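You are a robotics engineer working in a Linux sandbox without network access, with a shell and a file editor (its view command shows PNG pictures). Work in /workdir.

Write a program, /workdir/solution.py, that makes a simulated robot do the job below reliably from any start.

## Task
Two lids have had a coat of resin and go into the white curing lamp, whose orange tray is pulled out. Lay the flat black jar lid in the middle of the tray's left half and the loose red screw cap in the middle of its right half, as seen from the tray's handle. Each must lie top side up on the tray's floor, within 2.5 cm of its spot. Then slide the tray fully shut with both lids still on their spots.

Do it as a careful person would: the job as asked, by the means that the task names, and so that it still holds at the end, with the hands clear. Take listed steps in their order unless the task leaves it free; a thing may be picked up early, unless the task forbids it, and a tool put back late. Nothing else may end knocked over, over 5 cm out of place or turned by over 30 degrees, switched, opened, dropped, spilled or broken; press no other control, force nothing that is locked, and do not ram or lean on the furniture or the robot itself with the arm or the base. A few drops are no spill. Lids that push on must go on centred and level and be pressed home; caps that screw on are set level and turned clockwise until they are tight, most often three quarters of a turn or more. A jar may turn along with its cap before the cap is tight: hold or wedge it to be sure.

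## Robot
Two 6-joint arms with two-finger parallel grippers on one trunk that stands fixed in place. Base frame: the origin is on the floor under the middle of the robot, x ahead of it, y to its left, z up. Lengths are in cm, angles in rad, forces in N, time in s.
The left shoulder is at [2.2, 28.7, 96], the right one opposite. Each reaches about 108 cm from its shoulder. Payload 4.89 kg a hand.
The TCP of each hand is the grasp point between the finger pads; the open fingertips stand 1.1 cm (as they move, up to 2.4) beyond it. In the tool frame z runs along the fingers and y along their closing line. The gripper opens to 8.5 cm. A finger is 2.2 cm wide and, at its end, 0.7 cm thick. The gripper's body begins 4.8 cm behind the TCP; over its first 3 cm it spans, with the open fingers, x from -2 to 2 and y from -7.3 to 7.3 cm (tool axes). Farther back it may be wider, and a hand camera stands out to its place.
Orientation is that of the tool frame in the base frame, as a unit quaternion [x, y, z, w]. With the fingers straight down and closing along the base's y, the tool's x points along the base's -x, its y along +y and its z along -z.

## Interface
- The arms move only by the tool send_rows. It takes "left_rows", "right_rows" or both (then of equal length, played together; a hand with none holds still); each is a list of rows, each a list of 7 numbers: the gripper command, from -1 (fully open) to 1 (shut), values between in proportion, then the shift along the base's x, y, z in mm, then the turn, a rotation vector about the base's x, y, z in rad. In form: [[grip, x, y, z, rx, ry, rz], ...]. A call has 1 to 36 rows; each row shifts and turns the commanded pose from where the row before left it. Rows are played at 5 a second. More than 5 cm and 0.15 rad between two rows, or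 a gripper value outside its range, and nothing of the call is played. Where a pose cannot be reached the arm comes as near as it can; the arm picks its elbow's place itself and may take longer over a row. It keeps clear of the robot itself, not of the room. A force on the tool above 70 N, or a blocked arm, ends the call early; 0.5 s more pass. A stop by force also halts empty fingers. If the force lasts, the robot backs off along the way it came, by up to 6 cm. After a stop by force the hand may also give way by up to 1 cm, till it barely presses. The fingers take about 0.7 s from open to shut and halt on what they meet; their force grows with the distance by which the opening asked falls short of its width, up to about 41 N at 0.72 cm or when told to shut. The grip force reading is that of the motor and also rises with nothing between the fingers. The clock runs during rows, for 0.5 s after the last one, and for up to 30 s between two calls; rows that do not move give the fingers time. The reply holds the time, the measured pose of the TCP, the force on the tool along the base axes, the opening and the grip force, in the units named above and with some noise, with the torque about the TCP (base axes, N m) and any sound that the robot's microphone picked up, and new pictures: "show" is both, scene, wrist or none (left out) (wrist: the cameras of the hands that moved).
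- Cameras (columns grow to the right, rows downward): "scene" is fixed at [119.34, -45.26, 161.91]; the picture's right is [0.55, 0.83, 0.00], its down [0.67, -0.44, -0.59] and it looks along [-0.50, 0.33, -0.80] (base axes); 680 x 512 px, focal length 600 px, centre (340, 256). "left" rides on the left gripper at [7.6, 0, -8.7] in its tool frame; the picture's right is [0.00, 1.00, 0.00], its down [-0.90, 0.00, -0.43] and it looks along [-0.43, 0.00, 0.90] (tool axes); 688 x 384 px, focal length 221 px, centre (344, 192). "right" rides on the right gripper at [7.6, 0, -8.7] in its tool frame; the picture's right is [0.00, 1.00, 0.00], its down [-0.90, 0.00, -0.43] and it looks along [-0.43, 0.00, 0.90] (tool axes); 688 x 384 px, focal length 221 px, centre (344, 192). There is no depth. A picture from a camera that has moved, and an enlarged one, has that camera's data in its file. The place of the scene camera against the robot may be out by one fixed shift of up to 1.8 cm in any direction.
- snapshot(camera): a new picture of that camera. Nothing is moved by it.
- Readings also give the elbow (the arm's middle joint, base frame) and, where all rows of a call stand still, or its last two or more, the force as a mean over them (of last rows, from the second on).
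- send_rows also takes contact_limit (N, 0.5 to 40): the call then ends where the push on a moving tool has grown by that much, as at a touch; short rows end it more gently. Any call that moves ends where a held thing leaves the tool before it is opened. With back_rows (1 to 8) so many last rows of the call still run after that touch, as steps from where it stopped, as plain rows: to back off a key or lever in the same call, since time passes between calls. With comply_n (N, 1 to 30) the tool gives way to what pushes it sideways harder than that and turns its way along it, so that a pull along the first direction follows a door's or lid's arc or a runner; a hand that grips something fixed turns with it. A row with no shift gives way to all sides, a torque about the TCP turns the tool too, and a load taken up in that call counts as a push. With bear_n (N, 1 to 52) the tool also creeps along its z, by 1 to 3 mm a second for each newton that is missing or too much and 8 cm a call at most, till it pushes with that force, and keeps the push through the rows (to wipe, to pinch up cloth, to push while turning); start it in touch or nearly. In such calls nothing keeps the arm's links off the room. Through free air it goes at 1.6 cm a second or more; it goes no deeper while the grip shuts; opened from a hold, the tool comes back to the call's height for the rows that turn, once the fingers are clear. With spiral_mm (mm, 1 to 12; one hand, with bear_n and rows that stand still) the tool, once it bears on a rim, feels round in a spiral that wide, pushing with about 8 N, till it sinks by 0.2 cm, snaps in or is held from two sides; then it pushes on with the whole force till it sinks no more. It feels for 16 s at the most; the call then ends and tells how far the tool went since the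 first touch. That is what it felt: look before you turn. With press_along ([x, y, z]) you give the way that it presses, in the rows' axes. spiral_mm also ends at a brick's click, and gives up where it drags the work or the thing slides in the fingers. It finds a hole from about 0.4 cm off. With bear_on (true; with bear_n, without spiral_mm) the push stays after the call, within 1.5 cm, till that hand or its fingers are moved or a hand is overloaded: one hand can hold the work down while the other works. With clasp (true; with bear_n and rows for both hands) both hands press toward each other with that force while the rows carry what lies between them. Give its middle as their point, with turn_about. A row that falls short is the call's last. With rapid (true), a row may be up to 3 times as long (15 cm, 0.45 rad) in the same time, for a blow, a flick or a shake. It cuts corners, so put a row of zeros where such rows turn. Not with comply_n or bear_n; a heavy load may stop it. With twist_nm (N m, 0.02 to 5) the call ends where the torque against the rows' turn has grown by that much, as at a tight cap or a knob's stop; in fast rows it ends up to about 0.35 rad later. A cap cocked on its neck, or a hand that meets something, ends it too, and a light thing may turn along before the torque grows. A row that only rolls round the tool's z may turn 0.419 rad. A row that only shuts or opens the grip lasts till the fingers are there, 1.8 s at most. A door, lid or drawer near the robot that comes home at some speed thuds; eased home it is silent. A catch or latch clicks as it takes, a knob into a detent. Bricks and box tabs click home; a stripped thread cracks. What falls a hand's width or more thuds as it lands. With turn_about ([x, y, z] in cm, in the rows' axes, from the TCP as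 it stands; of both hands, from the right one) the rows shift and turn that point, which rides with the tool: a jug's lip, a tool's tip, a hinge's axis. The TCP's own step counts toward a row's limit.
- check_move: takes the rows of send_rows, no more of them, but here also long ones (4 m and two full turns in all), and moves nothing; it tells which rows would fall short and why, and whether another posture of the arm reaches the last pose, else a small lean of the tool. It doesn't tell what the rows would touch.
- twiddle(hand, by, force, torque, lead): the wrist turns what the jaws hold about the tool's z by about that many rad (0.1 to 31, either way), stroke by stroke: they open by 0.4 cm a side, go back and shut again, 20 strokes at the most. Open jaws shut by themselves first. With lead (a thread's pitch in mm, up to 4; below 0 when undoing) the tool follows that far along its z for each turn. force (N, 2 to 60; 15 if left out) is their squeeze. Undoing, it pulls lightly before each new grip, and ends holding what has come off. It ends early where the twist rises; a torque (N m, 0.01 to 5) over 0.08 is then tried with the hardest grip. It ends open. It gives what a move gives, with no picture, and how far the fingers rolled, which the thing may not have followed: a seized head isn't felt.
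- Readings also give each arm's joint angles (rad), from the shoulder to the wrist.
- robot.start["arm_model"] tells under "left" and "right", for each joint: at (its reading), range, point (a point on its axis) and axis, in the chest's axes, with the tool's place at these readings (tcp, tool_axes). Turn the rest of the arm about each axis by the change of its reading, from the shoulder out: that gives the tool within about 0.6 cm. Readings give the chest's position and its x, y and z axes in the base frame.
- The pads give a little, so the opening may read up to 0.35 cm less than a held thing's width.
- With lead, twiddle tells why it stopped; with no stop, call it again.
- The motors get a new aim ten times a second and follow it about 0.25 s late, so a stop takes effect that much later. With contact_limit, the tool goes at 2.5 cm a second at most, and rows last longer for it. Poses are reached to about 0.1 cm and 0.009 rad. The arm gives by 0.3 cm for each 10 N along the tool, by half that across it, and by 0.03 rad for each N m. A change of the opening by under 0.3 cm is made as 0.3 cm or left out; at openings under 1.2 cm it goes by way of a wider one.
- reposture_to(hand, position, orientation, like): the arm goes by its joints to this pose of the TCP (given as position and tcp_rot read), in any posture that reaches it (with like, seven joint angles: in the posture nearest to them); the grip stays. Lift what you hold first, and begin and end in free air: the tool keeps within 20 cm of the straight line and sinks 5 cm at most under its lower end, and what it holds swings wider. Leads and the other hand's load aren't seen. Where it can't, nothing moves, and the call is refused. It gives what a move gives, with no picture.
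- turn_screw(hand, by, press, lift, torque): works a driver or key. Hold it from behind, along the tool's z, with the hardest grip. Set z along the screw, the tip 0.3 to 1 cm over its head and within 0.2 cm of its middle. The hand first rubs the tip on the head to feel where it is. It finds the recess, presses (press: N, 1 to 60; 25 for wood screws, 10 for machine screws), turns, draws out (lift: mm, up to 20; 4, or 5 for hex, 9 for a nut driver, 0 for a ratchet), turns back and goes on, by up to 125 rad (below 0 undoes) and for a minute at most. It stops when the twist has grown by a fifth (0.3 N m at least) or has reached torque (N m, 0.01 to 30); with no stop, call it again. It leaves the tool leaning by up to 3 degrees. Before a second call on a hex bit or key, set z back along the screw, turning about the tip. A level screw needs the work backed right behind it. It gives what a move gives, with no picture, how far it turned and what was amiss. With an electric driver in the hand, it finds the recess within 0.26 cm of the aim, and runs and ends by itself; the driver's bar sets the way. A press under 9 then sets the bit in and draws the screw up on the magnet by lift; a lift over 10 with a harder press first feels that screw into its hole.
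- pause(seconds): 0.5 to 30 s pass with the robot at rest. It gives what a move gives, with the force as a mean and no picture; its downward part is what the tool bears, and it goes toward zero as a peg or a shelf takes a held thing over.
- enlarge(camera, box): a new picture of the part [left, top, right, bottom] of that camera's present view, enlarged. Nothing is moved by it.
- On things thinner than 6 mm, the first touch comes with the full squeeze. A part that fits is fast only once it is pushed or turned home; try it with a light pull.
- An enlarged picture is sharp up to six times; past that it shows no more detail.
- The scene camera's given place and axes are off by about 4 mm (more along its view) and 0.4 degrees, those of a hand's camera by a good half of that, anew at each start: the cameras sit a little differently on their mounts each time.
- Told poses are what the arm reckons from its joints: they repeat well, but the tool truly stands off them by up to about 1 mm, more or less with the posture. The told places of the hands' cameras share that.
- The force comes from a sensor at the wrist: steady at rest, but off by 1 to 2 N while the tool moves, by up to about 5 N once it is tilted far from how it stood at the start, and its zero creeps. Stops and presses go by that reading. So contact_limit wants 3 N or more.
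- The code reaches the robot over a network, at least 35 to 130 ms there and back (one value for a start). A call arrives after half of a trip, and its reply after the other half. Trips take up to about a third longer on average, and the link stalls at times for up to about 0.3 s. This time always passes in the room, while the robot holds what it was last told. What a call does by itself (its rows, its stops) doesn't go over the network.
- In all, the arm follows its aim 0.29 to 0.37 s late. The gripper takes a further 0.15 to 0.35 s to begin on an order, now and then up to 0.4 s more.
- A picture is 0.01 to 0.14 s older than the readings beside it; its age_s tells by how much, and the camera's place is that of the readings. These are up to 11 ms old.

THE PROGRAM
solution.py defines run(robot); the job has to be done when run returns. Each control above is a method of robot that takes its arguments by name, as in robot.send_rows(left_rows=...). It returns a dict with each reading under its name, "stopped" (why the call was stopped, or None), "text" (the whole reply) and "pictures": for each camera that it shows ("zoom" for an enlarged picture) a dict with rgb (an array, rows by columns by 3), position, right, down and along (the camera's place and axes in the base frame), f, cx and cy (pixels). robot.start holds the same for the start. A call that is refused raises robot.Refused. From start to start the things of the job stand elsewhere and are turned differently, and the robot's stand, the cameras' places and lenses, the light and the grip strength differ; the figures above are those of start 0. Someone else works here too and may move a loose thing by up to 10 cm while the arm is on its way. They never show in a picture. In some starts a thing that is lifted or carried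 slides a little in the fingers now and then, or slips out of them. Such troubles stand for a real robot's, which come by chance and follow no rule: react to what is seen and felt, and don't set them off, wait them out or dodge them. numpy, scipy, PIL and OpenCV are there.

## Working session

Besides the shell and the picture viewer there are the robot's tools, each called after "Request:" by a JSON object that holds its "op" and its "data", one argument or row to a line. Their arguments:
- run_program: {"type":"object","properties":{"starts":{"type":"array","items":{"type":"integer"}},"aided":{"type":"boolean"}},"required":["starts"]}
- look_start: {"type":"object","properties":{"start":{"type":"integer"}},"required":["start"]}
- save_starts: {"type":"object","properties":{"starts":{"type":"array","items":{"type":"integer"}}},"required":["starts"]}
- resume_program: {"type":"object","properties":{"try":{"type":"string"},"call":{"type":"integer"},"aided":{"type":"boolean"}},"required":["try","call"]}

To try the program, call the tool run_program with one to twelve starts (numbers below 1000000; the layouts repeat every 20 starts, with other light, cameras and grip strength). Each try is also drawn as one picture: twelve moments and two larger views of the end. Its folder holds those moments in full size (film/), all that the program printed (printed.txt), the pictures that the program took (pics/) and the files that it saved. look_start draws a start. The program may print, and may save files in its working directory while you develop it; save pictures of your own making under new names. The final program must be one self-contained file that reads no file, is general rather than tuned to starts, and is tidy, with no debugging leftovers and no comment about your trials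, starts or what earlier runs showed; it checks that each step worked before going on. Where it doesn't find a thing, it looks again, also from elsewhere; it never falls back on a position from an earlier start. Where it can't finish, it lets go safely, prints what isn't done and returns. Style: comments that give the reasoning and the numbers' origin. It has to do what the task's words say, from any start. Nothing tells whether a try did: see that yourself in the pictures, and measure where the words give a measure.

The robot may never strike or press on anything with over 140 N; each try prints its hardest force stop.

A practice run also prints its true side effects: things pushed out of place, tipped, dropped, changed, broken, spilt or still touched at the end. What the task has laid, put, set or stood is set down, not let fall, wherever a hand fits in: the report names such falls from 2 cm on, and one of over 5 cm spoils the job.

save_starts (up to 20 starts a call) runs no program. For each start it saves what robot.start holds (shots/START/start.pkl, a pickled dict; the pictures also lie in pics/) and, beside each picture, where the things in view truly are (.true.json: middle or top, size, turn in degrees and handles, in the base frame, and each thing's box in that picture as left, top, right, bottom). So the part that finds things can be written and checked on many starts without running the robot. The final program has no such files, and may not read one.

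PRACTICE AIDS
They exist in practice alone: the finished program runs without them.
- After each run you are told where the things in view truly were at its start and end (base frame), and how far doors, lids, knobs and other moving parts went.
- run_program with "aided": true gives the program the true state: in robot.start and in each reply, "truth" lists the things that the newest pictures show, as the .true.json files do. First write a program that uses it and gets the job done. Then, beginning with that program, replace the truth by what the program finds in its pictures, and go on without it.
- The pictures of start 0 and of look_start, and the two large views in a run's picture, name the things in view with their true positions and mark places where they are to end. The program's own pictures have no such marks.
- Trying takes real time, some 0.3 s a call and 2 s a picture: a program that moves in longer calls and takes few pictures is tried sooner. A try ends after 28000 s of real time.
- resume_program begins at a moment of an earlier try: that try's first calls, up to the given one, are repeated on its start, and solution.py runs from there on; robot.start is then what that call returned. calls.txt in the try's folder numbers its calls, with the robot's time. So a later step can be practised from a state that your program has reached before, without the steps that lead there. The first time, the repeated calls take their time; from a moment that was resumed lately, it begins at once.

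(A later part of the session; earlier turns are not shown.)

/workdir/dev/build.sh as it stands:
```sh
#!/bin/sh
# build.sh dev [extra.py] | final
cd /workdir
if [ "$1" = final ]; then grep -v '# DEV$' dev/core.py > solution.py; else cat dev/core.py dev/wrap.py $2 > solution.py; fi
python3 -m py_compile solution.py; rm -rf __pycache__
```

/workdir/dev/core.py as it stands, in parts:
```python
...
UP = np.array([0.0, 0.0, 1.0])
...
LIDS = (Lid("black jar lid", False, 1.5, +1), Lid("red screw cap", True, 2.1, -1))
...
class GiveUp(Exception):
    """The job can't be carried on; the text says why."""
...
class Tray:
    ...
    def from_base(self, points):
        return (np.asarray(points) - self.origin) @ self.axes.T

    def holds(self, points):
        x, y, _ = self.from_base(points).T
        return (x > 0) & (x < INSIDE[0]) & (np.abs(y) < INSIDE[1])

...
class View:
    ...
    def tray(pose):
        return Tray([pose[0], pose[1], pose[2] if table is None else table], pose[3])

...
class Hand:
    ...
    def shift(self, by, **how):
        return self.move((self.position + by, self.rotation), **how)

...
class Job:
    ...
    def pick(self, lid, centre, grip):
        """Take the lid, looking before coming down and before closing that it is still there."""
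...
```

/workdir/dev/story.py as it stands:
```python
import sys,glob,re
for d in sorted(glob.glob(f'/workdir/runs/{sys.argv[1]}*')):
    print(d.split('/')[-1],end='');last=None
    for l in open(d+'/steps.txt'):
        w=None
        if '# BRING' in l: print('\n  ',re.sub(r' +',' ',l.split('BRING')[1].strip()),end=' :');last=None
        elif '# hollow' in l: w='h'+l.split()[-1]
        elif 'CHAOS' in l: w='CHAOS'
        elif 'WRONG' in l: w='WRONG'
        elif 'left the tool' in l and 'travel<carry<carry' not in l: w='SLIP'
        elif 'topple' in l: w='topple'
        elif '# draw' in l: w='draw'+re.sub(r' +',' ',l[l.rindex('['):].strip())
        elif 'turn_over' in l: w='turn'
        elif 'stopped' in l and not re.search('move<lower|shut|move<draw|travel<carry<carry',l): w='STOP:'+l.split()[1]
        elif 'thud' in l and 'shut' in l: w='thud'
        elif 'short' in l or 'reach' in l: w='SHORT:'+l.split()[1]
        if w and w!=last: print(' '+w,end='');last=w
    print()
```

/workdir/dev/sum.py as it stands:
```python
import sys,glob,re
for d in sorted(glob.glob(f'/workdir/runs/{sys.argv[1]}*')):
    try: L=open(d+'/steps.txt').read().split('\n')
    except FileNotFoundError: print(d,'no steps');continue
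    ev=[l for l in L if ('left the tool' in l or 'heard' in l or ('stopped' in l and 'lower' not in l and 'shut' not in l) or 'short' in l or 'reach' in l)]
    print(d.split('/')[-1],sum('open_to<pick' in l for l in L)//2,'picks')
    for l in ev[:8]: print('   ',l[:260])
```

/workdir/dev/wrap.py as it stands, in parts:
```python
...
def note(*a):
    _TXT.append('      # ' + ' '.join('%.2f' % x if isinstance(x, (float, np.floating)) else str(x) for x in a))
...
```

Request:
{"op": "run_program", "data": {
  "starts": [61,62,63,64,65,66,67,68,69,70],
  "aided": true
}}

```text
start 61: the program ran to its end; ended at 98 s after 57 calls; force stops 0; side effects: none; picture: runs/014_start61/film.png
truly, at the start (base frame, cm): jar lid middle [77.0, -10.0, 78.7], turned -90.0 degrees; curing lamp tray top [100.9, -17.0, 79.3], turned -90.0 degrees; resin canister cap middle [80.0, -24.0, 79.0], turned -90.0 degrees; curing lamp drawer middle [98.2, -17.0, 80.8], slid to 12.5 (shut 0.0, open 12.5); spray bottle middle [40.0, 13.0, 91.5], turned -70.0 degrees; cotton cloth middle [36.2, -24.2, 78.1], its own corners [[23.1, -12.5, 78.1], [24.3, -36.4, 78.1], [48.5, -35.4, 78.1], [47.3, -11.5, 78.1]], 100% lying open; sanding block middle [68.0, -30.0, 79.5], turned -10.0 degrees; wax tin middle [52.0, -2.0, 79.2], turned -90.0 degrees; felt polishing pad middle [54.0, -14.0, 80.2], turned -90.0 degrees; dosing cup middle [44.0, 30.0, 82.1], turned -90.0 degrees; resin coaster middle [68.0, -3.0, 78.4], turned -50.0 degrees; resin coaster middle [67.0, -16.0, 78.4], turned -10.0 degrees; stirring stick middle [32.0, -1.0, 78.1], turned -87.0 degrees; sponge middle [30.0, 28.0, 79.6]; stirring stick middle [28.5, -1.0, 78.1], turned -91.0 degrees; stirring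 stick middle [25.0, -1.0, 78.1], turned -95.0 degrees
truly, at the end (base frame, cm): jar lid middle [113.9, -13.0, 80.2], turned -90.0 degrees; resin canister cap middle [113.9, -20.7, 80.5], turned -90.0 degrees; curing lamp drawer middle [110.7, -17.0, 80.8], slid to -0.0 (shut 0.0, open 12.5); start key middle [111.0, -21.5, 87.5], slid to -0.0 (shut 0.0, open 0.2); curing lamp middle [115.0, -17.0, 82.7], turned -90.0 degrees; spirit level middle [102.0, -2.0, 80.0], turned -2.0 degrees; latex glove middle [56.9, 57.8, 84.6]; resin coaster middle [67.0, -16.0, 78.4], turned -10.0 degrees; latex glove middle [55.9, 60.6, 85.3]; sanding block middle [68.0, -30.0, 79.5], turned -10.0 degrees; resin coaster middle [68.0, -3.0, 78.4], turned -50.0 degrees; glove box middle [57.3, 56.9, 81.3], turned -84.0 degrees; dosing cup middle [44.0, 30.0, 82.1], turned -90.0 degrees; spray bottle middle [40.0, 13.0, 91.5], turned -70.0 degrees; coaster mould middle [99.0, 24.0, 79.1], turned -90.0 degrees; coaster mould middle [113.0, 22.5, 79.1], turned -90.0 degrees
truly, parts that move: curing lamp drawer slides from 0 (shut) to 125 (open) mm: 125 at the start, -0 to 125 on the way, -0 at the end; start key slides from 0 (shut) to 2 (open) mm: -0 at the start, -0 to -0 on the way, -0 at the end
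Done: both lids lie on their spots and the tray is shut.

start 62: the program ran to its end; ended at 126 s after 76 calls; force stops 0; side effects: none; picture: runs/014_start62/film.png
truly, at the start (base frame, cm): jar lid middle [77.0, -5.0, 78.7], turned -90.0 degrees; curing lamp tray top [100.9, -12.0, 79.3], turned -90.0 degrees; resin canister cap middle [80.0, -19.0, 79.0], turned -90.0 degrees; curing lamp drawer middle [98.2, -12.0, 80.8], slid to 12.5 (shut 0.0, open 12.5); spray bottle trigger middle [38.8, 21.4, 100.5], turned to -0.0 degrees (shut 0.0, open 20.0); spray bottle middle [40.0, 18.0, 91.5], turned -70.0 degrees; wax tin middle [52.0, 3.0, 79.2], turned -90.0 degrees; sanding block middle [68.0, -25.0, 79.5], turned -10.0 degrees; resin coaster middle [68.0, 2.0, 78.4], turned -50.0 degrees; dosing cup middle [44.0, 35.0, 82.1], turned -90.0 degrees; felt polishing pad middle [54.0, -9.0, 80.2], turned -90.0 degrees; stirring stick middle [32.0, 4.0, 78.1], turned -87.0 degrees; stirring stick middle [28.5, 4.0, 78.1], turned -91.0 degrees; resin coaster middle [67.0, -11.0, 78.4], turned -10.0 degrees; sponge middle [30.0, 33.0, 79.6]; coaster mould middle [86.0, 30.0, 79.1], turned -90.0 degrees
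truly, at the end (base frame, cm): jar lid middle [113.9, -8.2, 80.2], turned -90.0 degrees; resin canister cap middle [113.9, -15.9, 80.5], turned -110.0 degrees; curing lamp drawer middle [110.7, -12.0, 80.8], slid to -0.0 (shut 0.0, open 12.5); start key middle [111.0, -16.5, 87.5], slid to -0.0 (shut 0.0, open 0.2); curing lamp middle [115.0, -12.0, 82.7], turned -90.0 degrees; spirit level middle [102.0, 3.0, 80.0], turned -2.0 degrees; spray bottle trigger middle [38.8, 21.4, 100.5], turned to -0.0 degrees (shut 0.0, open 20.0); resin coaster middle [67.0, -11.0, 78.4], turned -10.0 degrees; dosing cup middle [44.0, 35.0, 82.1], turned -90.0 degrees; sanding block middle [68.0, -25.0, 79.5], turned -10.0 degrees; resin coaster middle [68.0, 2.0, 78.4], turned -50.0 degrees; latex glove middle [56.9, 62.8, 84.6]; latex glove middle [56.0, 65.6, 85.3]; glove box middle [57.3, 61.9, 81.3], turned -84.0 degrees; spray bottle middle [40.0, 18.0, 91.5], turned -70.0 degrees; sponge middle [30.0, 33.0, 79.6]
truly, parts that move: curing lamp drawer slides from 0 (shut) to 125 (open) mm: 125 at the start, -0 to 125 on the way, -0 at the end; spray bottle trigger turns from 0 (shut) to 20 (open) degrees: -0 at the start, -0 to -0 on the way, -0 at the end; start key slides from 0 (shut) to 2 (open) mm: -0 at the start, -0 to -0 on the way, -0 at the end
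Done: both lids lie on their spots and the tray is shut.

start 63: the program ran to its end; ended at 98 s after 57 calls; force stops 0; side effects: none; picture: runs/014_start63/film.png
truly, at the start (base frame, cm): jar lid middle [77.0, -5.0, 78.7], turned -90.0 degrees; curing lamp tray top [100.9, -12.0, 79.3], turned -90.0 degrees; resin canister cap middle [80.0, -19.0, 79.0], turned -90.0 degrees; curing lamp drawer middle [98.2, -12.0, 80.8], slid to 12.5 (shut 0.0, open 12.5); spray bottle trigger middle [38.7, 21.4, 100.5], turned to -0.0 degrees (shut 0.0, open 20.0); spray bottle middle [40.0, 18.0, 91.5], turned -70.0 degrees; wax tin middle [52.0, 3.0, 79.2], turned -90.0 degrees; resin coaster middle [68.0, 2.0, 78.4], turned -50.0 degrees; felt polishing pad middle [54.0, -9.0, 80.2], turned -90.0 degrees; sanding block middle [68.0, -25.0, 79.5], turned -10.0 degrees; dosing cup middle [44.0, 35.0, 82.1], turned -90.0 degrees; stirring stick middle [32.0, 4.0, 78.1], turned -87.0 degrees; resin coaster middle [67.0, -11.0, 78.4], turned -10.0 degrees; cotton cloth middle [36.2, -19.2, 78.1], its own corners [[23.1, -7.5, 78.1], [24.3, -31.4, 78.1], [48.5, -30.4, 78.1], [47.3, -6.5, 78.1]], 100% lying open; stirring stick middle [28.5, 4.0, 78.1], turned -91.0 degrees; stirring stick middle [25.0, 4.0, 78.1], turned -95.0 degrees
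truly, at the end (base frame, cm): jar lid middle [113.8, -8.1, 80.2], turned -100.0 degrees; resin canister cap middle [114.0, -15.9, 80.5], turned -90.0 degrees; curing lamp drawer middle [110.7, -12.0, 80.8], slid to -0.0 (shut 0.0, open 12.5); start key middle [111.0, -16.5, 87.5], slid to -0.0 (shut 0.0, open 0.2); curing lamp middle [115.0, -12.0, 82.7], turned -90.0 degrees; spirit level middle [102.0, 3.0, 80.0], turned -2.0 degrees; spray bottle trigger middle [38.7, 21.4, 100.5], turned to -0.0 degrees (shut 0.0, open 20.0); resin coaster middle [67.0, -11.0, 78.4], turned -10.0 degrees; dosing cup middle [44.0, 35.0, 82.1], turned -90.0 degrees; sanding block middle [68.0, -25.0, 79.5], turned -10.0 degrees; resin coaster middle [68.0, 2.0, 78.4], turned -50.0 degrees; latex glove middle [56.9, 62.8, 84.6]; latex glove middle [55.9, 65.6, 85.3]; glove box middle [57.3, 61.9, 81.3], turned -84.0 degrees; spray bottle middle [40.0, 18.0, 91.5], turned -70.0 degrees; coaster mould middle [99.0, 29.0, 79.1], turned -90.0 degrees
truly, parts that move: curing lamp drawer slides from 0 (shut) to 125 (open) mm: 125 at the start, -0 to 125 on the way, -0 at the end; spray bottle trigger turns from 0 (shut) to 20 (open) degrees: -0 at the start, -0 to -0 on the way, -0 at the end; start key slides from 0 (shut) to 2 (open) mm: -0 at the start, -0 to -0 on the way, -0 at the end
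Done: both lids lie on their spots and the tray is shut.

start 64: the program ran to its end; ended at 99 s after 57 calls; force stops 0; side effects: none; picture: runs/014_start64/film.png
truly, at the start (base frame, cm): jar lid middle [82.0, -10.0, 78.7], turned -90.0 degrees; curing lamp tray top [105.9, -17.0, 79.3], turned -90.0 degrees; resin canister cap middle [85.0, -24.0, 79.0], turned -90.0 degrees; curing lamp drawer middle [103.2, -17.0, 80.8], slid to 12.5 (shut 0.0, open 12.5); spray bottle trigger middle [43.7, 16.4, 100.5], turned to -0.0 degrees (shut 0.0, open 20.0); sanding block middle [73.0, -30.0, 79.5], turned -10.0 degrees; spray bottle middle [45.0, 13.0, 91.5], turned -70.0 degrees; dosing cup middle [49.0, 30.0, 82.1], turned -90.0 degrees; felt polishing pad middle [59.0, -14.0, 80.2], turned -90.0 degrees; cotton cloth middle [41.2, -24.2, 78.1], its own corners [[28.1, -12.5, 78.1], [29.3, -36.4, 78.1], [53.5, -35.4, 78.1], [52.3, -11.5, 78.1]], 100% lying open; resin coaster middle [72.0, -16.0, 78.4], turned -10.0 degrees; wax tin middle [57.0, -2.0, 79.2], turned -90.0 degrees; resin coaster middle [73.0, -3.0, 78.4], turned -50.0 degrees; coaster mould middle [91.0, 25.0, 79.1], turned -90.0 degrees; sponge middle [35.0, 28.0, 79.6]; stirring stick middle [37.0, -1.0, 78.1], turned -87.0 degrees
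truly, at the end (base frame, cm): jar lid middle [118.9, -13.0, 80.2], turned -81.0 degrees; resin canister cap middle [118.9, -20.8, 80.5], turned -81.0 degrees; curing lamp drawer middle [115.7, -17.0, 80.8], slid to -0.0 (shut 0.0, open 12.5); start key middle [116.0, -21.5, 87.5], slid to -0.0 (shut 0.0, open 0.2); curing lamp middle [120.0, -17.0, 82.7], turned -90.0 degrees; spirit level middle [107.0, -2.0, 80.0], turned -2.0 degrees; latex glove middle [61.9, 57.8, 84.6]; resin coaster middle [72.0, -16.0, 78.4], turned -10.0 degrees; latex glove middle [60.9, 60.6, 85.3]; sanding block middle [73.0, -30.0, 79.5], turned -10.0 degrees; spray bottle trigger middle [43.7, 16.4, 100.5], turned to -0.0 degrees (shut 0.0, open 20.0); glove box middle [62.3, 56.9, 81.3], turned -84.0 degrees; resin coaster middle [73.0, -3.0, 78.4], turned -50.0 degrees; dosing cup middle [49.0, 30.0, 82.1], turned -90.0 degrees; coaster mould middle [104.0, 24.0, 79.1], turned -90.0 degrees; coaster mould middle [118.0, 22.5, 79.1], turned -90.0 degrees
truly, parts that move: curing lamp drawer slides from 0 (shut) to 125 (open) mm: 125 at the start, -0 to 125 on the way, -0 at the end; spray bottle trigger turns from 0 (shut) to 20 (open) degrees: -0 at the start, -0 to -0 on the way, -0 at the end; start key slides from 0 (shut) to 2 (open) mm: -0 at the start, -0 to -0 on the way, -0 at the end
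Done: both lids lie on their spots and the tray is shut.

start 65: the program ran to its end; ended at 96 s after 57 calls; force stops 0; side effects: none; picture: runs/014_start65/film.png
truly, at the start (base frame, cm): jar lid middle [77.0, -10.0, 78.7], turned -90.0 degrees; curing lamp tray top [100.9, -17.0, 79.3], turned -90.0 degrees; resin canister cap middle [80.0, -24.0, 79.0], turned -90.0 degrees; curing lamp drawer middle [98.2, -17.0, 80.8], slid to 12.5 (shut 0.0, open 12.5); resin coaster middle [68.0, -3.0, 78.4], turned -50.0 degrees; spray bottle middle [40.0, 13.0, 91.5], turned -70.0 degrees; wax tin middle [52.0, -2.0, 79.2], turned -90.0 degrees; dosing cup middle [44.0, 30.0, 82.1], turned -90.0 degrees; coaster mould middle [86.0, 25.0, 79.1], turned -90.0 degrees; sanding block middle [68.0, -30.0, 79.5], turned -10.0 degrees; felt polishing pad middle [54.0, -14.0, 80.2], turned -90.0 degrees; resin coaster middle [67.0, -16.0, 78.4], turned -10.0 degrees; cotton cloth middle [36.2, -24.2, 78.1], its own corners [[23.1, -12.5, 78.1], [24.3, -36.4, 78.1], [48.5, -35.4, 78.1], [47.3, -11.5, 78.1]], 100% lying open; stirring stick middle [32.0, -1.0, 78.1], turned -87.0 degrees; coaster mould middle [99.0, 24.0, 79.1], turned -90.0 degrees; sponge middle [30.0, 28.0, 79.6]
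truly, at the end (base frame, cm): jar lid middle [113.8, -12.9, 80.2], turned -99.0 degrees; resin canister cap middle [113.9, -20.7, 80.5], turned -90.0 degrees; curing lamp drawer middle [110.7, -17.0, 80.8], slid to -0.0 (shut 0.0, open 12.5); start key middle [111.0, -21.5, 87.5], slid to -0.0 (shut 0.0, open 0.2); curing lamp middle [115.0, -17.0, 82.7], turned -90.0 degrees; spirit level middle [102.0, -2.0, 80.0], turned -2.0 degrees; resin coaster middle [67.0, -16.0, 78.4], turned -10.0 degrees; latex glove middle [56.9, 57.8, 84.6]; sanding block middle [68.0, -30.0, 79.5], turned -10.0 degrees; latex glove middle [55.9, 60.6, 85.3]; resin coaster middle [68.0, -3.0, 78.4], turned -50.0 degrees; glove box middle [57.3, 56.9, 81.3], turned -84.0 degrees; dosing cup middle [44.0, 30.0, 82.1], turned -90.0 degrees; coaster mould middle [99.0, 24.0, 79.1], turned -90.0 degrees; coaster mould middle [113.0, 22.5, 79.1], turned -90.0 degrees; coaster mould middle [86.0, 25.0, 79.1], turned -90.0 degrees
truly, parts that move: curing lamp drawer slides from 0 (shut) to 125 (open) mm: 125 at the start, -0 to 125 on the way, -0 at the end; start key slides from 0 (shut) to 2 (open) mm: -0 at the start, -0 to -0 on the way, -0 at the end
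Done: both lids lie on their spots and the tray is shut.

start 66: the program ran to its end; ended at 101 s after 57 calls; force stops 0; side effects: none; picture: runs/014_start66/film.png
truly, at the start (base frame, cm): jar lid middle [77.0, -5.0, 78.7], turned -90.0 degrees; curing lamp tray top [100.9, -12.0, 79.3], turned -90.0 degrees; resin canister cap middle [80.0, -19.0, 79.0], turned -90.0 degrees; curing lamp drawer middle [98.2, -12.0, 80.8], slid to 12.5 (shut 0.0, open 12.5); resin coaster middle [68.0, 2.0, 78.4], turned -50.0 degrees; wax tin middle [52.0, 3.0, 79.2], turned -90.0 degrees; coaster mould middle [86.0, 30.0, 79.1], turned -90.0 degrees; spray bottle trigger middle [38.8, 21.4, 100.5], turned to -0.0 degrees (shut 0.0, open 20.0); spray bottle middle [40.0, 18.0, 91.5], turned -70.0 degrees; cotton cloth middle [36.2, -19.2, 78.1], its own corners [[23.1, -7.5, 78.1], [24.3, -31.4, 78.1], [48.5, -30.4, 78.1], [47.3, -6.5, 78.1]], 100% lying open; felt polishing pad middle [54.0, -9.0, 80.2], turned -90.0 degrees; sanding block middle [68.0, -25.0, 79.5], turned -10.0 degrees; resin coaster middle [67.0, -11.0, 78.4], turned -10.0 degrees; coaster mould middle [99.0, 29.0, 79.1], turned -90.0 degrees; spirit level middle [102.0, 3.0, 80.0], turned -2.0 degrees; stirring stick middle [32.0, 4.0, 78.1], turned -87.0 degrees
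truly, at the end (base frame, cm): jar lid middle [113.9, -8.2, 80.2], turned -90.0 degrees; resin canister cap middle [113.9, -15.9, 80.5], turned -90.0 degrees; curing lamp drawer middle [110.7, -12.0, 80.8], slid to -0.0 (shut 0.0, open 12.5); start key middle [111.0, -16.5, 87.5], slid to -0.0 (shut 0.0, open 0.2); curing lamp middle [115.0, -12.0, 82.7], turned -90.0 degrees; spirit level middle [102.0, 3.0, 80.0], turned -2.0 degrees; resin coaster middle [67.0, -11.0, 78.4], turned -10.0 degrees; sanding block middle [68.0, -25.0, 79.5], turned -10.0 degrees; resin coaster middle [68.0, 2.0, 78.4], turned -50.0 degrees; spray bottle trigger middle [38.8, 21.4, 100.5], turned to -0.0 degrees (shut 0.0, open 20.0); glove box middle [57.3, 61.9, 81.3], turned -84.0 degrees; coaster mould middle [86.0, 30.0, 79.1], turned -90.0 degrees; coaster mould middle [99.0, 29.0, 79.1], turned -90.0 degrees; coaster mould middle [113.0, 27.5, 79.1], turned -90.0 degrees
truly, parts that move: curing lamp drawer slides from 0 (shut) to 125 (open) mm: 125 at the start, -0 to 125 on the way, -0 at the end; spray bottle trigger turns from 0 (shut) to 20 (open) degrees: -0 at the start, -0 to -0 on the way, -0 at the end; start key slides from 0 (shut) to 2 (open) mm: -0 at the start, -0 to -0 on the way, -0 at the end
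Done: both lids lie on their spots and the tray is shut.

start 67: the program ran to its end; ended at 121 s after 76 calls; force stops 0; side effects: none; picture: runs/014_start67/film.png
truly, at the start (base frame, cm): jar lid middle [77.0, -5.0, 78.7], turned -90.0 degrees; curing lamp tray top [100.9, -12.0, 79.3], turned -90.0 degrees; resin canister cap middle [80.0, -19.0, 79.0], turned -90.0 degrees; curing lamp drawer middle [98.2, -12.0, 80.8], slid to 12.5 (shut 0.0, open 12.5); spray bottle trigger middle [38.7, 21.4, 100.5], turned to -0.0 degrees (shut 0.0, open 20.0); spray bottle middle [40.0, 18.0, 91.5], turned -70.0 degrees; sanding block middle [68.0, -25.0, 79.5], turned -10.0 degrees; dosing cup middle [44.0, 35.0, 82.1], turned -90.0 degrees; resin coaster middle [68.0, 2.0, 78.4], turned -50.0 degrees; wax tin middle [52.0, 3.0, 79.2], turned -90.0 degrees; coaster mould middle [86.0, 30.0, 79.1], turned -90.0 degrees; resin coaster middle [67.0, -11.0, 78.4], turned -10.0 degrees; felt polishing pad middle [54.0, -9.0, 80.2], turned -90.0 degrees; cotton cloth middle [36.2, -19.2, 78.1], its own corners [[23.1, -7.5, 78.1], [24.3, -31.4, 78.1], [48.5, -30.4, 78.1], [47.3, -6.5, 78.1]], 100% lying open; sponge middle [30.0, 33.0, 79.6]; coaster mould middle [99.0, 29.0, 79.1], turned -90.0 degrees
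truly, at the end (base frame, cm): jar lid middle [113.7, -7.9, 80.2], turned -98.0 degrees; resin canister cap middle [113.8, -15.8, 80.5], turned -128.0 degrees; curing lamp drawer middle [110.7, -12.0, 80.8], slid to -0.0 (shut 0.0, open 12.5); start key middle [111.0, -16.5, 87.5], slid to -0.0 (shut 0.0, open 0.2); curing lamp middle [115.0, -12.0, 82.7], turned -90.0 degrees; spirit level middle [102.0, 3.0, 80.0], turned -2.0 degrees; resin coaster middle [67.0, -11.0, 78.4], turned -10.0 degrees; spray bottle trigger middle [38.7, 21.4, 100.5], turned to -0.0 degrees (shut 0.0, open 20.0); sanding block middle [68.0, -25.0, 79.5], turned -10.0 degrees; resin coaster middle [68.0, 2.0, 78.4], turned -50.0 degrees; latex glove middle [56.9, 62.8, 84.6]; latex glove middle [55.9, 65.6, 85.3]; dosing cup middle [44.0, 35.0, 82.1], turned -90.0 degrees; glove box middle [57.3, 61.9, 81.3], turned -84.0 degrees; spray bottle middle [40.0, 18.0, 91.5], turned -70.0 degrees; coaster mould middle [99.0, 29.0, 79.1], turned -90.0 degrees
truly, parts that move: curing lamp drawer slides from 0 (shut) to 125 (open) mm: 125 at the start, -0 to 125 on the way, -0 at the end; spray bottle trigger turns from 0 (shut) to 20 (open) degrees: -0 at the start, -0 to -0 on the way, -0 at the end; start key slides from 0 (shut) to 2 (open) mm: -0 at the start, -0 to -0 on the way, -0 at the end
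Done: both lids lie on their spots and the tray is shut.

start 68: the program ran to its end; ended at 101 s after 57 calls; force stops 0; side effects: none; picture: runs/014_start68/film.png
truly, at the start (base frame, cm): jar lid middle [77.0, -5.0, 78.7], turned -90.0 degrees; curing lamp tray top [100.9, -12.0, 79.3], turned -90.0 degrees; resin canister cap middle [80.0, -19.0, 79.0], turned -90.0 degrees; curing lamp drawer middle [98.2, -12.0, 80.8], slid to 12.5 (shut 0.0, open 12.5); spray bottle trigger middle [38.8, 21.4, 100.5], turned to -0.0 degrees (shut 0.0, open 20.0); spray bottle middle [40.0, 18.0, 91.5], turned -70.0 degrees; wax tin middle [52.0, 3.0, 79.2], turned -90.0 degrees; sanding block middle [68.0, -25.0, 79.5], turned -10.0 degrees; resin coaster middle [68.0, 2.0, 78.4], turned -50.0 degrees; felt polishing pad middle [54.0, -9.0, 80.2], turned -90.0 degrees; dosing cup middle [44.0, 35.0, 82.1], turned -90.0 degrees; stirring stick middle [32.0, 4.0, 78.1], turned -87.0 degrees; resin coaster middle [67.0, -11.0, 78.4], turned -10.0 degrees; stirring stick middle [28.5, 4.0, 78.1], turned -91.0 degrees; stirring stick middle [25.0, 4.0, 78.1], turned -95.0 degrees; cotton cloth middle [36.2, -19.2, 78.1], its own corners [[23.1, -7.5, 78.1], [24.3, -31.4, 78.1], [48.5, -30.4, 78.1], [47.3, -6.5, 78.1]], 100% lying open
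truly, at the end (base frame, cm): jar lid middle [113.9, -8.0, 80.2], turned -90.0 degrees; curing lamp tray top [113.4, -12.0, 79.3], turned -90.0 degrees; resin canister cap middle [113.8, -15.9, 80.5], turned -99.0 degrees; curing lamp drawer middle [110.7, -12.0, 80.8], slid to -0.0 (shut 0.0, open 12.5); start key middle [111.0, -16.5, 87.5], slid to -0.0 (shut 0.0, open 0.2); curing lamp middle [115.0, -12.0, 82.7], turned -90.0 degrees; spirit level middle [102.0, 3.0, 80.0], turned -2.0 degrees; spray bottle trigger middle [38.8, 21.4, 100.5], turned to -0.0 degrees (shut 0.0, open 20.0); resin coaster middle [67.0, -11.0, 78.4], turned -10.0 degrees; dosing cup middle [44.0, 35.0, 82.1], turned -90.0 degrees; sanding block middle [68.0, -25.0, 79.5], turned -10.0 degrees; resin coaster middle [68.0, 2.0, 78.4], turned -50.0 degrees; latex glove middle [56.9, 62.8, 84.6]; glove box middle [57.3, 61.9, 81.3], turned -84.0 degrees; spray bottle middle [40.0, 18.0, 91.5], turned -70.0 degrees; coaster mould middle [99.0, 29.0, 79.1], turned -90.0 degrees
truly, parts that move: curing lamp drawer slides from 0 (shut) to 125 (open) mm: 125 at the start, -0 to 125 on the way, -0 at the end; spray bottle trigger turns from 0 (shut) to 20 (open) degrees: -0 at the start, -0 to -0 on the way, -0 at the end; start key slides from 0 (shut) to 2 (open) mm: -0 at the start, -0 to -0 on the way, -0 at the end
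Done: both lids lie on their spots and the tray is shut.

start 69: the program ran to its end; ended at 99 s after 57 calls; force stops 0; side effects: none; picture: runs/014_start69/film.png
truly, at the start (base frame, cm): jar lid middle [77.0, -5.0, 78.7], turned -90.0 degrees; curing lamp tray top [100.9, -12.0, 79.3], turned -90.0 degrees; resin canister cap middle [80.0, -19.0, 79.0], turned -90.0 degrees; curing lamp drawer middle [98.2, -12.0, 80.8], slid to 12.5 (shut 0.0, open 12.5); spray bottle trigger middle [38.8, 21.4, 100.5], turned to -0.0 degrees (shut 0.0, open 20.0); spray bottle middle [40.0, 18.0, 91.5], turned -70.0 degrees; sanding block middle [68.0, -25.0, 79.5], turned -10.0 degrees; resin coaster middle [67.0, -11.0, 78.4], turned -10.0 degrees; dosing cup middle [44.0, 35.0, 82.1], turned -90.0 degrees; wax tin middle [52.0, 3.0, 79.2], turned -90.0 degrees; felt polishing pad middle [54.0, -9.0, 80.2], turned -90.0 degrees; resin coaster middle [68.0, 2.0, 78.4], turned -50.0 degrees; cotton cloth middle [36.2, -19.2, 78.1], its own corners [[23.1, -7.5, 78.1], [24.3, -31.4, 78.1], [48.5, -30.4, 78.1], [47.3, -6.5, 78.1]], 100% lying open; stirring stick middle [32.0, 4.0, 78.1], turned -87.0 degrees; sponge middle [30.0, 33.0, 79.6]; stirring stick middle [28.5, 4.0, 78.1], turned -91.0 degrees
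truly, at the end (base frame, cm): jar lid middle [113.9, -8.2, 80.2], turned -90.0 degrees; resin canister cap middle [113.8, -16.0, 80.5], turned -90.0 degrees; curing lamp drawer middle [110.7, -12.0, 80.8], slid to -0.0 (shut 0.0, open 12.5); start key middle [111.0, -16.5, 87.5], slid to -0.0 (shut 0.0, open 0.2); curing lamp middle [115.0, -12.0, 82.7], turned -90.0 degrees; spirit level middle [102.0, 3.0, 80.0], turned -2.0 degrees; spray bottle trigger middle [38.8, 21.4, 100.5], turned to -0.0 degrees (shut 0.0, open 20.0); resin coaster middle [67.0, -11.0, 78.4], turned -10.0 degrees; dosing cup middle [44.0, 35.0, 82.1], turned -90.0 degrees; sanding block middle [68.0, -25.0, 79.5], turned -10.0 degrees; resin coaster middle [68.0, 2.0, 78.4], turned -50.0 degrees; latex glove middle [56.9, 62.8, 84.6]; latex glove middle [56.0, 65.6, 85.3]; spray bottle middle [40.0, 18.0, 91.5], turned -70.0 degrees; glove box middle [57.3, 61.9, 81.3], turned -84.0 degrees; sponge middle [30.0, 33.0, 79.6]
truly, parts that move: curing lamp drawer slides from 0 (shut) to 125 (open) mm: 125 at the start, -0 to 125 on the way, -0 at the end; spray bottle trigger turns from 0 (shut) to 20 (open) degrees: -0 at the start, -0 to -0 on the way, -0 at the end; start key slides from 0 (shut) to 2 (open) mm: -0 at the start, -0 to -0 on the way, -0 at the end
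Done: both lids lie on their spots and the tray is shut.

start 70: the program ran to its end; ended at 208 s after 132 calls; force stops 0; side effects: none; picture: runs/014_start70/film.png
truly, at the start (base frame, cm): jar lid middle [77.0, -5.0, 78.7], turned -90.0 degrees; curing lamp tray top [100.9, -12.0, 79.3], turned -90.0 degrees; resin canister cap middle [80.0, -19.0, 79.0], turned -90.0 degrees; curing lamp drawer middle [98.2, -12.0, 80.8], slid to 12.5 (shut 0.0, open 12.5); spray bottle middle [40.0, 18.0, 91.5], turned -70.0 degrees; wax tin middle [52.0, 3.0, 79.2], turned -90.0 degrees; sanding block middle [68.0, -25.0, 79.5], turned -10.0 degrees; resin coaster middle [68.0, 2.0, 78.4], turned -50.0 degrees; felt polishing pad middle [54.0, -9.0, 80.2], turned -90.0 degrees; dosing cup middle [44.0, 35.0, 82.1], turned -90.0 degrees; stirring stick middle [32.0, 4.0, 78.1], turned -87.0 degrees; resin coaster middle [67.0, -11.0, 78.4], turned -10.0 degrees; stirring stick middle [28.5, 4.0, 78.1], turned -91.0 degrees; stirring stick middle [25.0, 4.0, 78.1], turned -95.0 degrees; sponge middle [30.0, 33.0, 79.6]; cotton cloth middle [36.2, -19.2, 78.1], its own corners [[23.1, -7.5, 78.1], [24.3, -31.4, 78.1], [48.5, -30.4, 78.1], [47.3, -6.5, 78.1]], 100% lying open
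truly, at the end (base frame, cm): jar lid middle [113.7, -7.9, 80.2], turned -81.0 degrees; resin canister cap middle [113.9, -15.7, 80.5], turned 51.0 degrees; curing lamp drawer middle [110.7, -12.0, 80.8], slid to -0.0 (shut 0.0, open 12.5); start key middle [111.0, -16.5, 87.5], slid to -0.0 (shut 0.0, open 0.2); curing lamp middle [115.0, -12.0, 82.7], turned -90.0 degrees; spirit level middle [102.0, 3.0, 80.0], turned -2.0 degrees; spray bottle trigger middle [38.7, 21.4, 100.5], turned to -0.0 degrees (shut 0.0, open 20.0); resin coaster middle [67.0, -11.0, 78.4], turned -10.0 degrees; dosing cup middle [44.0, 35.0, 82.1], turned -90.0 degrees; sanding block middle [67.9, -25.1, 79.5], turned -10.0 degrees; resin coaster middle [68.0, 2.0, 78.4], turned -50.0 degrees; latex glove middle [56.9, 62.8, 84.6]; glove box middle [57.3, 61.9, 81.3], turned -84.0 degrees; spray bottle middle [40.0, 18.0, 91.5], turned -70.0 degrees; coaster mould middle [99.0, 29.0, 79.1], turned -90.0 degrees; sponge middle [30.0, 33.0, 79.6]
truly, parts that move: curing lamp drawer slides from 0 (shut) to 125 (open) mm: 125 at the start, -0 to 125 on the way, -0 at the end; start key slides from 0 (shut) to 2 (open) mm: -0 at the start, -0 to -0 on the way, -0 at the end; spray bottle trigger turns from 0 (shut) to 20 (open) degrees: -0 at the start, -0 to -0 on the way, -0 at the end
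Done: both lids lie on their spots and the tray is shut.
```

```bash
cd /workdir; python3 dev/sum.py 014; grep -l 'fell short' runs/014*/steps.txt; for s in 62 67 70; do echo == $s; grep -v 'pic[0-9]\|# tray\|# find' runs/014_start$s/steps.txt | awk '/left the tool/{c=1} c&&n++<6' | cut -c1-220; done; for d in runs/014*; do tail -2 $d/steps.txt | head -1 | cut -c1-150; done
```

```text
014_start61 1 picks
014_start62 1 picks
    62.0 move<travel<carry [88.23, -17.74, 90.05] gap 4.16 F[-0.7, -0.5, -0.3] [([101.4, -8.2, 80.2], 0), ([81.5, -18.2, 79.0], 0), 12.49] ['heard: thud', 'stopped in row 8 (right hand): the held thing left the tool; the commanded ']
014_start63 1 picks
014_start64 1 picks
014_start65 1 picks
014_start66 1 picks
014_start67 1 picks
    59.6 move<travel<carry [86.34, -17.9, 90.3] gap 4.12 F[-1.5, -0.6, -1.0] [([101.2, -7.9, 80.2], 0), ([75.9, -18.7, 79.0], 0), 12.5] ['stopped in row 7 (right hand): the held thing left the tool; the commanded ']
014_start68 1 picks
014_start69 1 picks
014_start70 3 picks
    57.3 move<travel<carry [82.99, -18.44, 90.19] gap 4.12 F[-0.7, -1.0, 0.2] [([101.2, -7.9, 80.2], 0), ([76.3, -21.6, 79.2], 179), 12.48] ['stopped in row 6 (right hand): the held thing left the tool; the commanded ']
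    150.6 move<travel<carry [93.57, -14.47, 90.14] gap 4.12 F[-0.7, -0.5, 0.5] [([101.2, -7.9, 80.2], 0), ([87.9, -12.9, 79.0], 0), 12.48] ['stopped in row 9 (right hand): the held thing left the tool; the commanded ']
== 62
62.0 move<travel<carry [88.23, -17.74, 90.05] gap 4.16 F[-0.7, -0.5, -0.3] [([101.4, -8.2, 80.2], 0), ([81.5, -18.2, 79.0], 0), 12.49] ['heard: thud', 'stopped in row 8 (right hand): the held thing left the tool; the com
63.5 open_to<carry<bring [88.22, -17.73, 90.07] gap 5.88 F[-0.5, -0.5, -0.7] [([101.4, -8.2, 80.2], 0), ([81.5, -18.2, 79.0], 0), 12.49] 
64.7 move<carry<bring [88.23, -17.74, 90.07] gap 5.88 F[-0.5, -0.7, -0.8] [([101.4, -8.2, 80.2], 0), ([81.5, -18.2, 79.0], 0), 12.49] 
66.9 move<travel<look_down_on [95.84, -12.09, 89.99] gap 5.88 F[-0.7, -0.9, -1.3] [([101.4, -8.2, 80.2], 0), ([81.5, -18.2, 79.0], 0), 12.49] 
      # hollow black jar lid 0.04
69.5 move<travel<measure_tray [86.01, -12.05, 91.76] gap 5.88 F[0.2, -1.2, -1.4] [([101.4, -8.2, 80.2], 0), ([81.5, -18.2, 79.0], 0), 12.49] 
== 67
59.6 move<travel<carry [86.34, -17.9, 90.3] gap 4.12 F[-1.5, -0.6, -1.0] [([101.2, -7.9, 80.2], 0), ([75.9, -18.7, 79.0], 0), 12.5] ['stopped in row 7 (right hand): the held thing left the tool; the commanded ']
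61.1 open_to<carry<bring [86.34, -17.9, 90.3] gap 5.84 F[-1.3, -0.4, -1.1] [([101.2, -7.9, 80.2], 0), ([75.9, -18.7, 79.0], 0), 12.5] 
62.2 move<carry<bring [86.34, -17.9, 90.29] gap 5.84 F[-1.2, -0.4, -0.6] [([101.2, -7.9, 80.2], 0), ([75.9, -18.7, 79.0], 0), 12.5] 
64.3 move<travel<look_down_on [95.84, -11.88, 90.25] gap 5.84 F[-1.4, -0.5, -1.0] [([101.2, -7.9, 80.2], 0), ([75.9, -18.7, 79.0], 0), 12.5] 
      # hollow black jar lid 0.01
66.7 move<travel<measure_tray [85.95, -11.92, 92.01] gap 5.84 F[-0.7, -0.8, -0.9] [([101.2, -7.9, 80.2], 0), ([75.9, -18.7, 79.0], 0), 12.5] 
== 70
57.3 move<travel<carry [82.99, -18.44, 90.19] gap 4.12 F[-0.7, -1.0, 0.2] [([101.2, -7.9, 80.2], 0), ([76.3, -21.6, 79.2], 179), 12.48] ['stopped in row 6 (right hand): the held thing left the tool; the commanded ']
58.7 open_to<carry<bring [83.01, -18.44, 90.17] gap 5.83 F[-0.2, -1.0, 0.3] [([101.2, -7.9, 80.2], 0), ([76.3, -21.6, 79.0], 180), 12.48] 
59.7 move<carry<bring [83.01, -18.44, 90.18] gap 5.83 F[-0.3, -1.1, 0.4] [([101.2, -7.9, 80.2], 0), ([76.3, -21.6, 79.0], 180), 12.48] 
62.0 move<travel<look_down_on [95.86, -11.9, 90.14] gap 5.83 F[-1.1, -0.8, 0.1] [([101.2, -7.9, 80.2], 0), ([76.3, -21.6, 79.0], 180), 12.48] 
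      # hollow black jar lid 0.02
64.3 move<travel<measure_tray [85.98, -12.01, 91.86] gap 5.83 F[-1.0, -0.8, -0.8] [([101.2, -7.9, 80.2], 0), ([76.3, -21.6, 79.0], 180), 12.48] 
   pic19 look<measure_tray<shut [([113.9, -13.0, 80.2], 0), ([113.9, -20.7, 80.5], 0), -0.0]
   pic27 look<measure_tray<shut [([113.9, -8.2, 80.2], 0), ([113.9, -15.9, 80.5], 0), -0.0]
   pic19 look<measure_tray<shut [([113.8, -8.1, 80.2], 0), ([114.0, -15.9, 80.5], 0), -0.0]
   pic19 look<measure_tray<shut [([118.9, -13.0, 80.2], 0), ([118.9, -20.8, 80.5], 0), -0.0]
   pic19 look<measure_tray<shut [([113.8, -12.9, 80.2], 0), ([113.9, -20.7, 80.5], 0), -0.0]
   pic19 look<measure_tray<shut [([113.9, -8.2, 80.2], 0), ([113.9, -15.9, 80.5], 0), -0.0]
   pic27 look<measure_tray<shut [([113.7, -7.9, 80.2], 0), ([113.8, -15.8, 80.5], 0), -0.0]
   pic19 look<measure_tray<shut [([113.9, -8.0, 80.2], 0), ([113.8, -15.9, 80.5], 0), -0.0]
   pic19 look<measure_tray<shut [([113.9, -8.2, 80.2], 0), ([113.8, -16.0, 80.5], 0), -0.0]
   pic45 look<measure_tray<shut [([113.7, -7.9, 80.2], 0), ([113.9, -15.7, 80.5], 0), -0.0]
```

```bash
cd /workdir; for f in $(grep -l 'left the tool' runs/00[0-8]*/*.txt 2>/dev/null); do echo $f; grep 'left the tool' $f | cut -c1-170 | head -4; done
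```

```text
runs/004_start23/printed.txt
LOST resin canister cap stopped in row 6 (right hand): the held thing left the tool; the commanded pose is now the measured one
runs/004_start23/steps.txt
over 51.3 [90.56, -17.43, 90.48] gap 4.39 0.1 [([101.4, -8.0, 80.2], 0), ([84.4, -19.6, 79.0], 0)] ['heard: thud', 'stopped in row 6 (right hand): the held thing left the
runs/008_start28/steps.txt
89.5 move<travel<_load [79.65, -18.97, 83.12] gap 4.12 F[-0.3, 0.0, -0.1] [([77.0, -5.0, 78.7], 0), ([79.3, -19.4, 79.0], 0), 12.5] ['stopped in row 15 (right hand): the 
129.1 _load [87.08, -17.85, 90.21] gap 4.15 F[-0.4, -0.3, 0.6] [([77.0, -5.0, 78.7], 0), ([80.9, -19.0, 79.0], 180), 12.5] ['stopped in row 7 (right hand): the held thing
runs/008_start33/steps.txt
94.4 move<travel<_load [84.62, -23.93, 81.79] gap 4.11 F[0.5, 0.5, 2.6] [([82.0, -10.0, 78.7], 0), ([85.4, -24.7, 79.1], 178), 12.5] ['stopped in row 12 (right hand): the
259.0 _load [90.29, -11.1, 89.12] gap 4.14 F[1.5, 1.3, 0.1] [([86.6, -3.5, 79.0], 173), ([81.2, -29.1, 80.5], 90), 12.28] ['stopped in row 7 (right hand): the held thing 
runs/008_start35/steps.txt
86.9 move<travel<_load [87.41, -6.61, 89.86] gap 4.15 F[0.2, -1.1, -0.8] [([88.2, -6.5, 78.7], 180), ([80.0, -19.0, 79.0], 0), 12.5] ['stopped in row 5 (right hand): the 
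185.7 move<travel<_load [79.9, -5.82, 90.11] gap 4.12 F[0.2, -0.1, 0.3] [([81.5, -6.1, 78.7], 180), ([80.0, -19.0, 79.0], 0), 12.5] ['stopped in row 5 (right hand): the h
250.0 _load [86.46, -17.94, 90.06] gap 3.97 F[-0.1, -0.4, 0.2] [([81.5, -6.1, 78.7], 180), ([80.1, -18.8, 79.0], 180), 12.47] ['heard: thud', 'stopped in row 7 (right han
```

View /workdir/runs/014_start70/film.png

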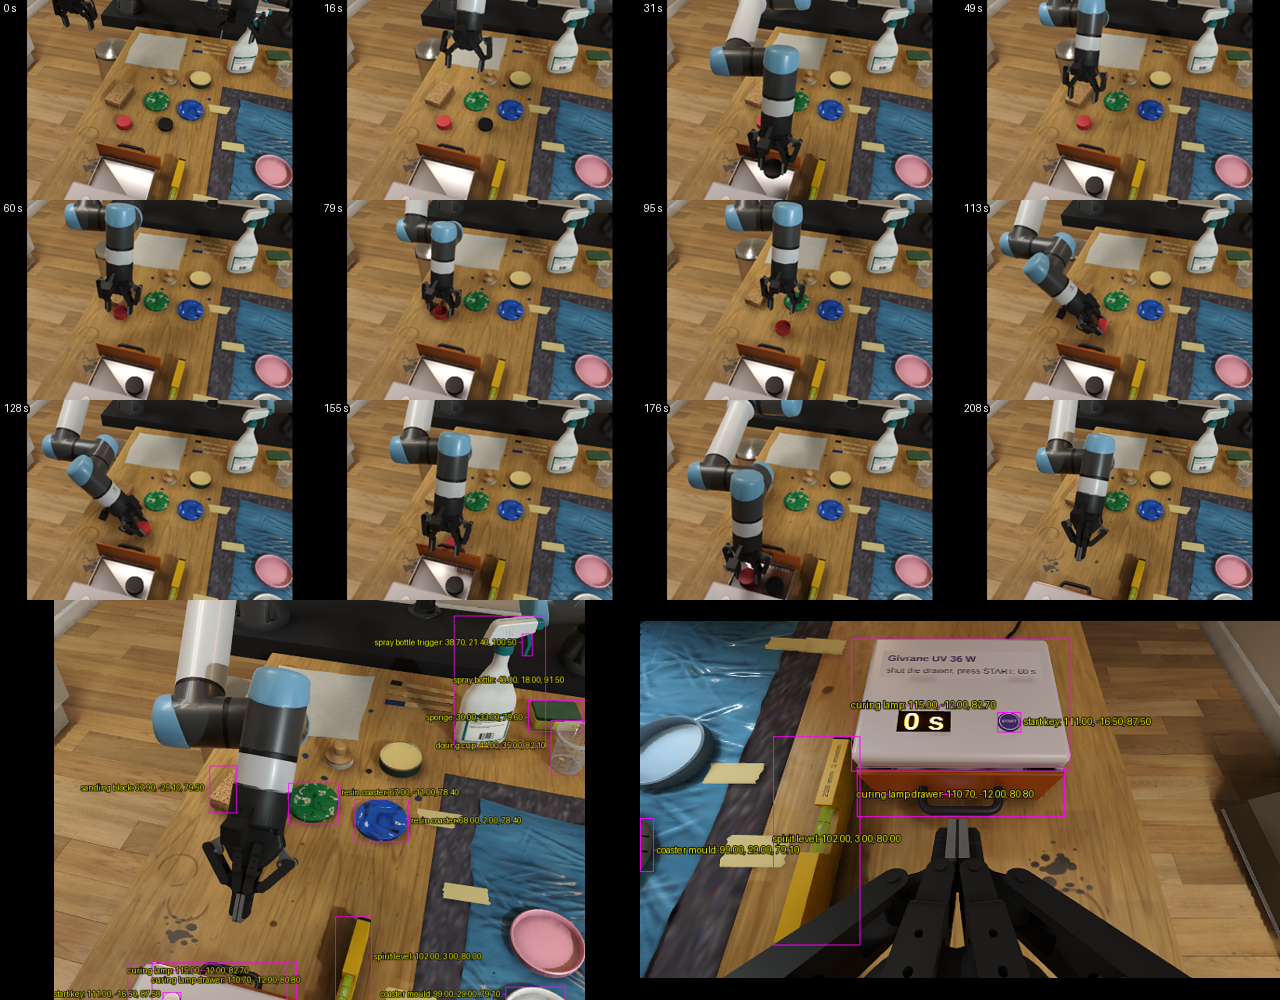

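```bash
cd /workdir; cat > dev/x_moved.py <<'EOF'
# dev only: aim at wrong places, as though the lid or the tray had been moved
_pick, _still, _carry, _bring, _lower = Job.pick, Job.still_at, Job.carry, Job.bring, Job.lower
NAMES = dict(zip(LIDS, ('jar lid', 'resin canister cap')))
PLAN = {LIDS[0]: [((3, 6, 0), 0, 0), ((0.5, 3.3, 0), 1, 0), ((-7, 5, 0), 0, 0), ((0, 0, 0), 0, (0, 3.0, 0))],
        LIDS[1]: [((0, -8, 0), 1, 0), ((1.9, 0, 0), 2, 0), ((-6, 0, 0), 1, 0), ((0, 0, 0), 0, (0, 6.0, 0)), ((0, 0, 0), 0, (1.9, 0, 0)), 'giveup']}
_S = {'skip': 0}
def carry(self, lid, centre, goal, grips):
    if PLAN[lid] and self.tray.holds(goal):
        p = PLAN[lid].pop(0); note('CHAOS', p)
        if p == 'giveup':
            if self.tray.origin[1] < -14:
                self.pick(lid, centre, grips[0]); self.hand.shift(5 * UP); raise GiveUp('test')
        else:
            _S['skip'] = p[1]; centre = centre + p[0]; goal = goal + p[2]
    return _carry(self, lid, centre, goal, grips)
def still_at(self, lid, centre):
    if _S['skip']: _S['skip'] -= 1; return True
    return _still(self, lid, centre)
def bring(self, lid):
    t = self.robot.T[NAMES[lid]]
    note('BRING', lid.name[:3], self.tray.from_base(t['centre']).round(1), t['tilt'], self.robot.T['curing lamp drawer']['now'])
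    return _bring(self, lid)
Job.carry, Job.still_at, Job.bring = carry, still_at, bring
EOF
dev/build.sh dev dev/x_moved.py; sed -i "s/elif 'short' in l or 'reach' in l: w='SHORT:'+l.split()\[1\]/elif 'short' in l: w='SHORT'/" dev/story.py
```

```text
(no output)
```

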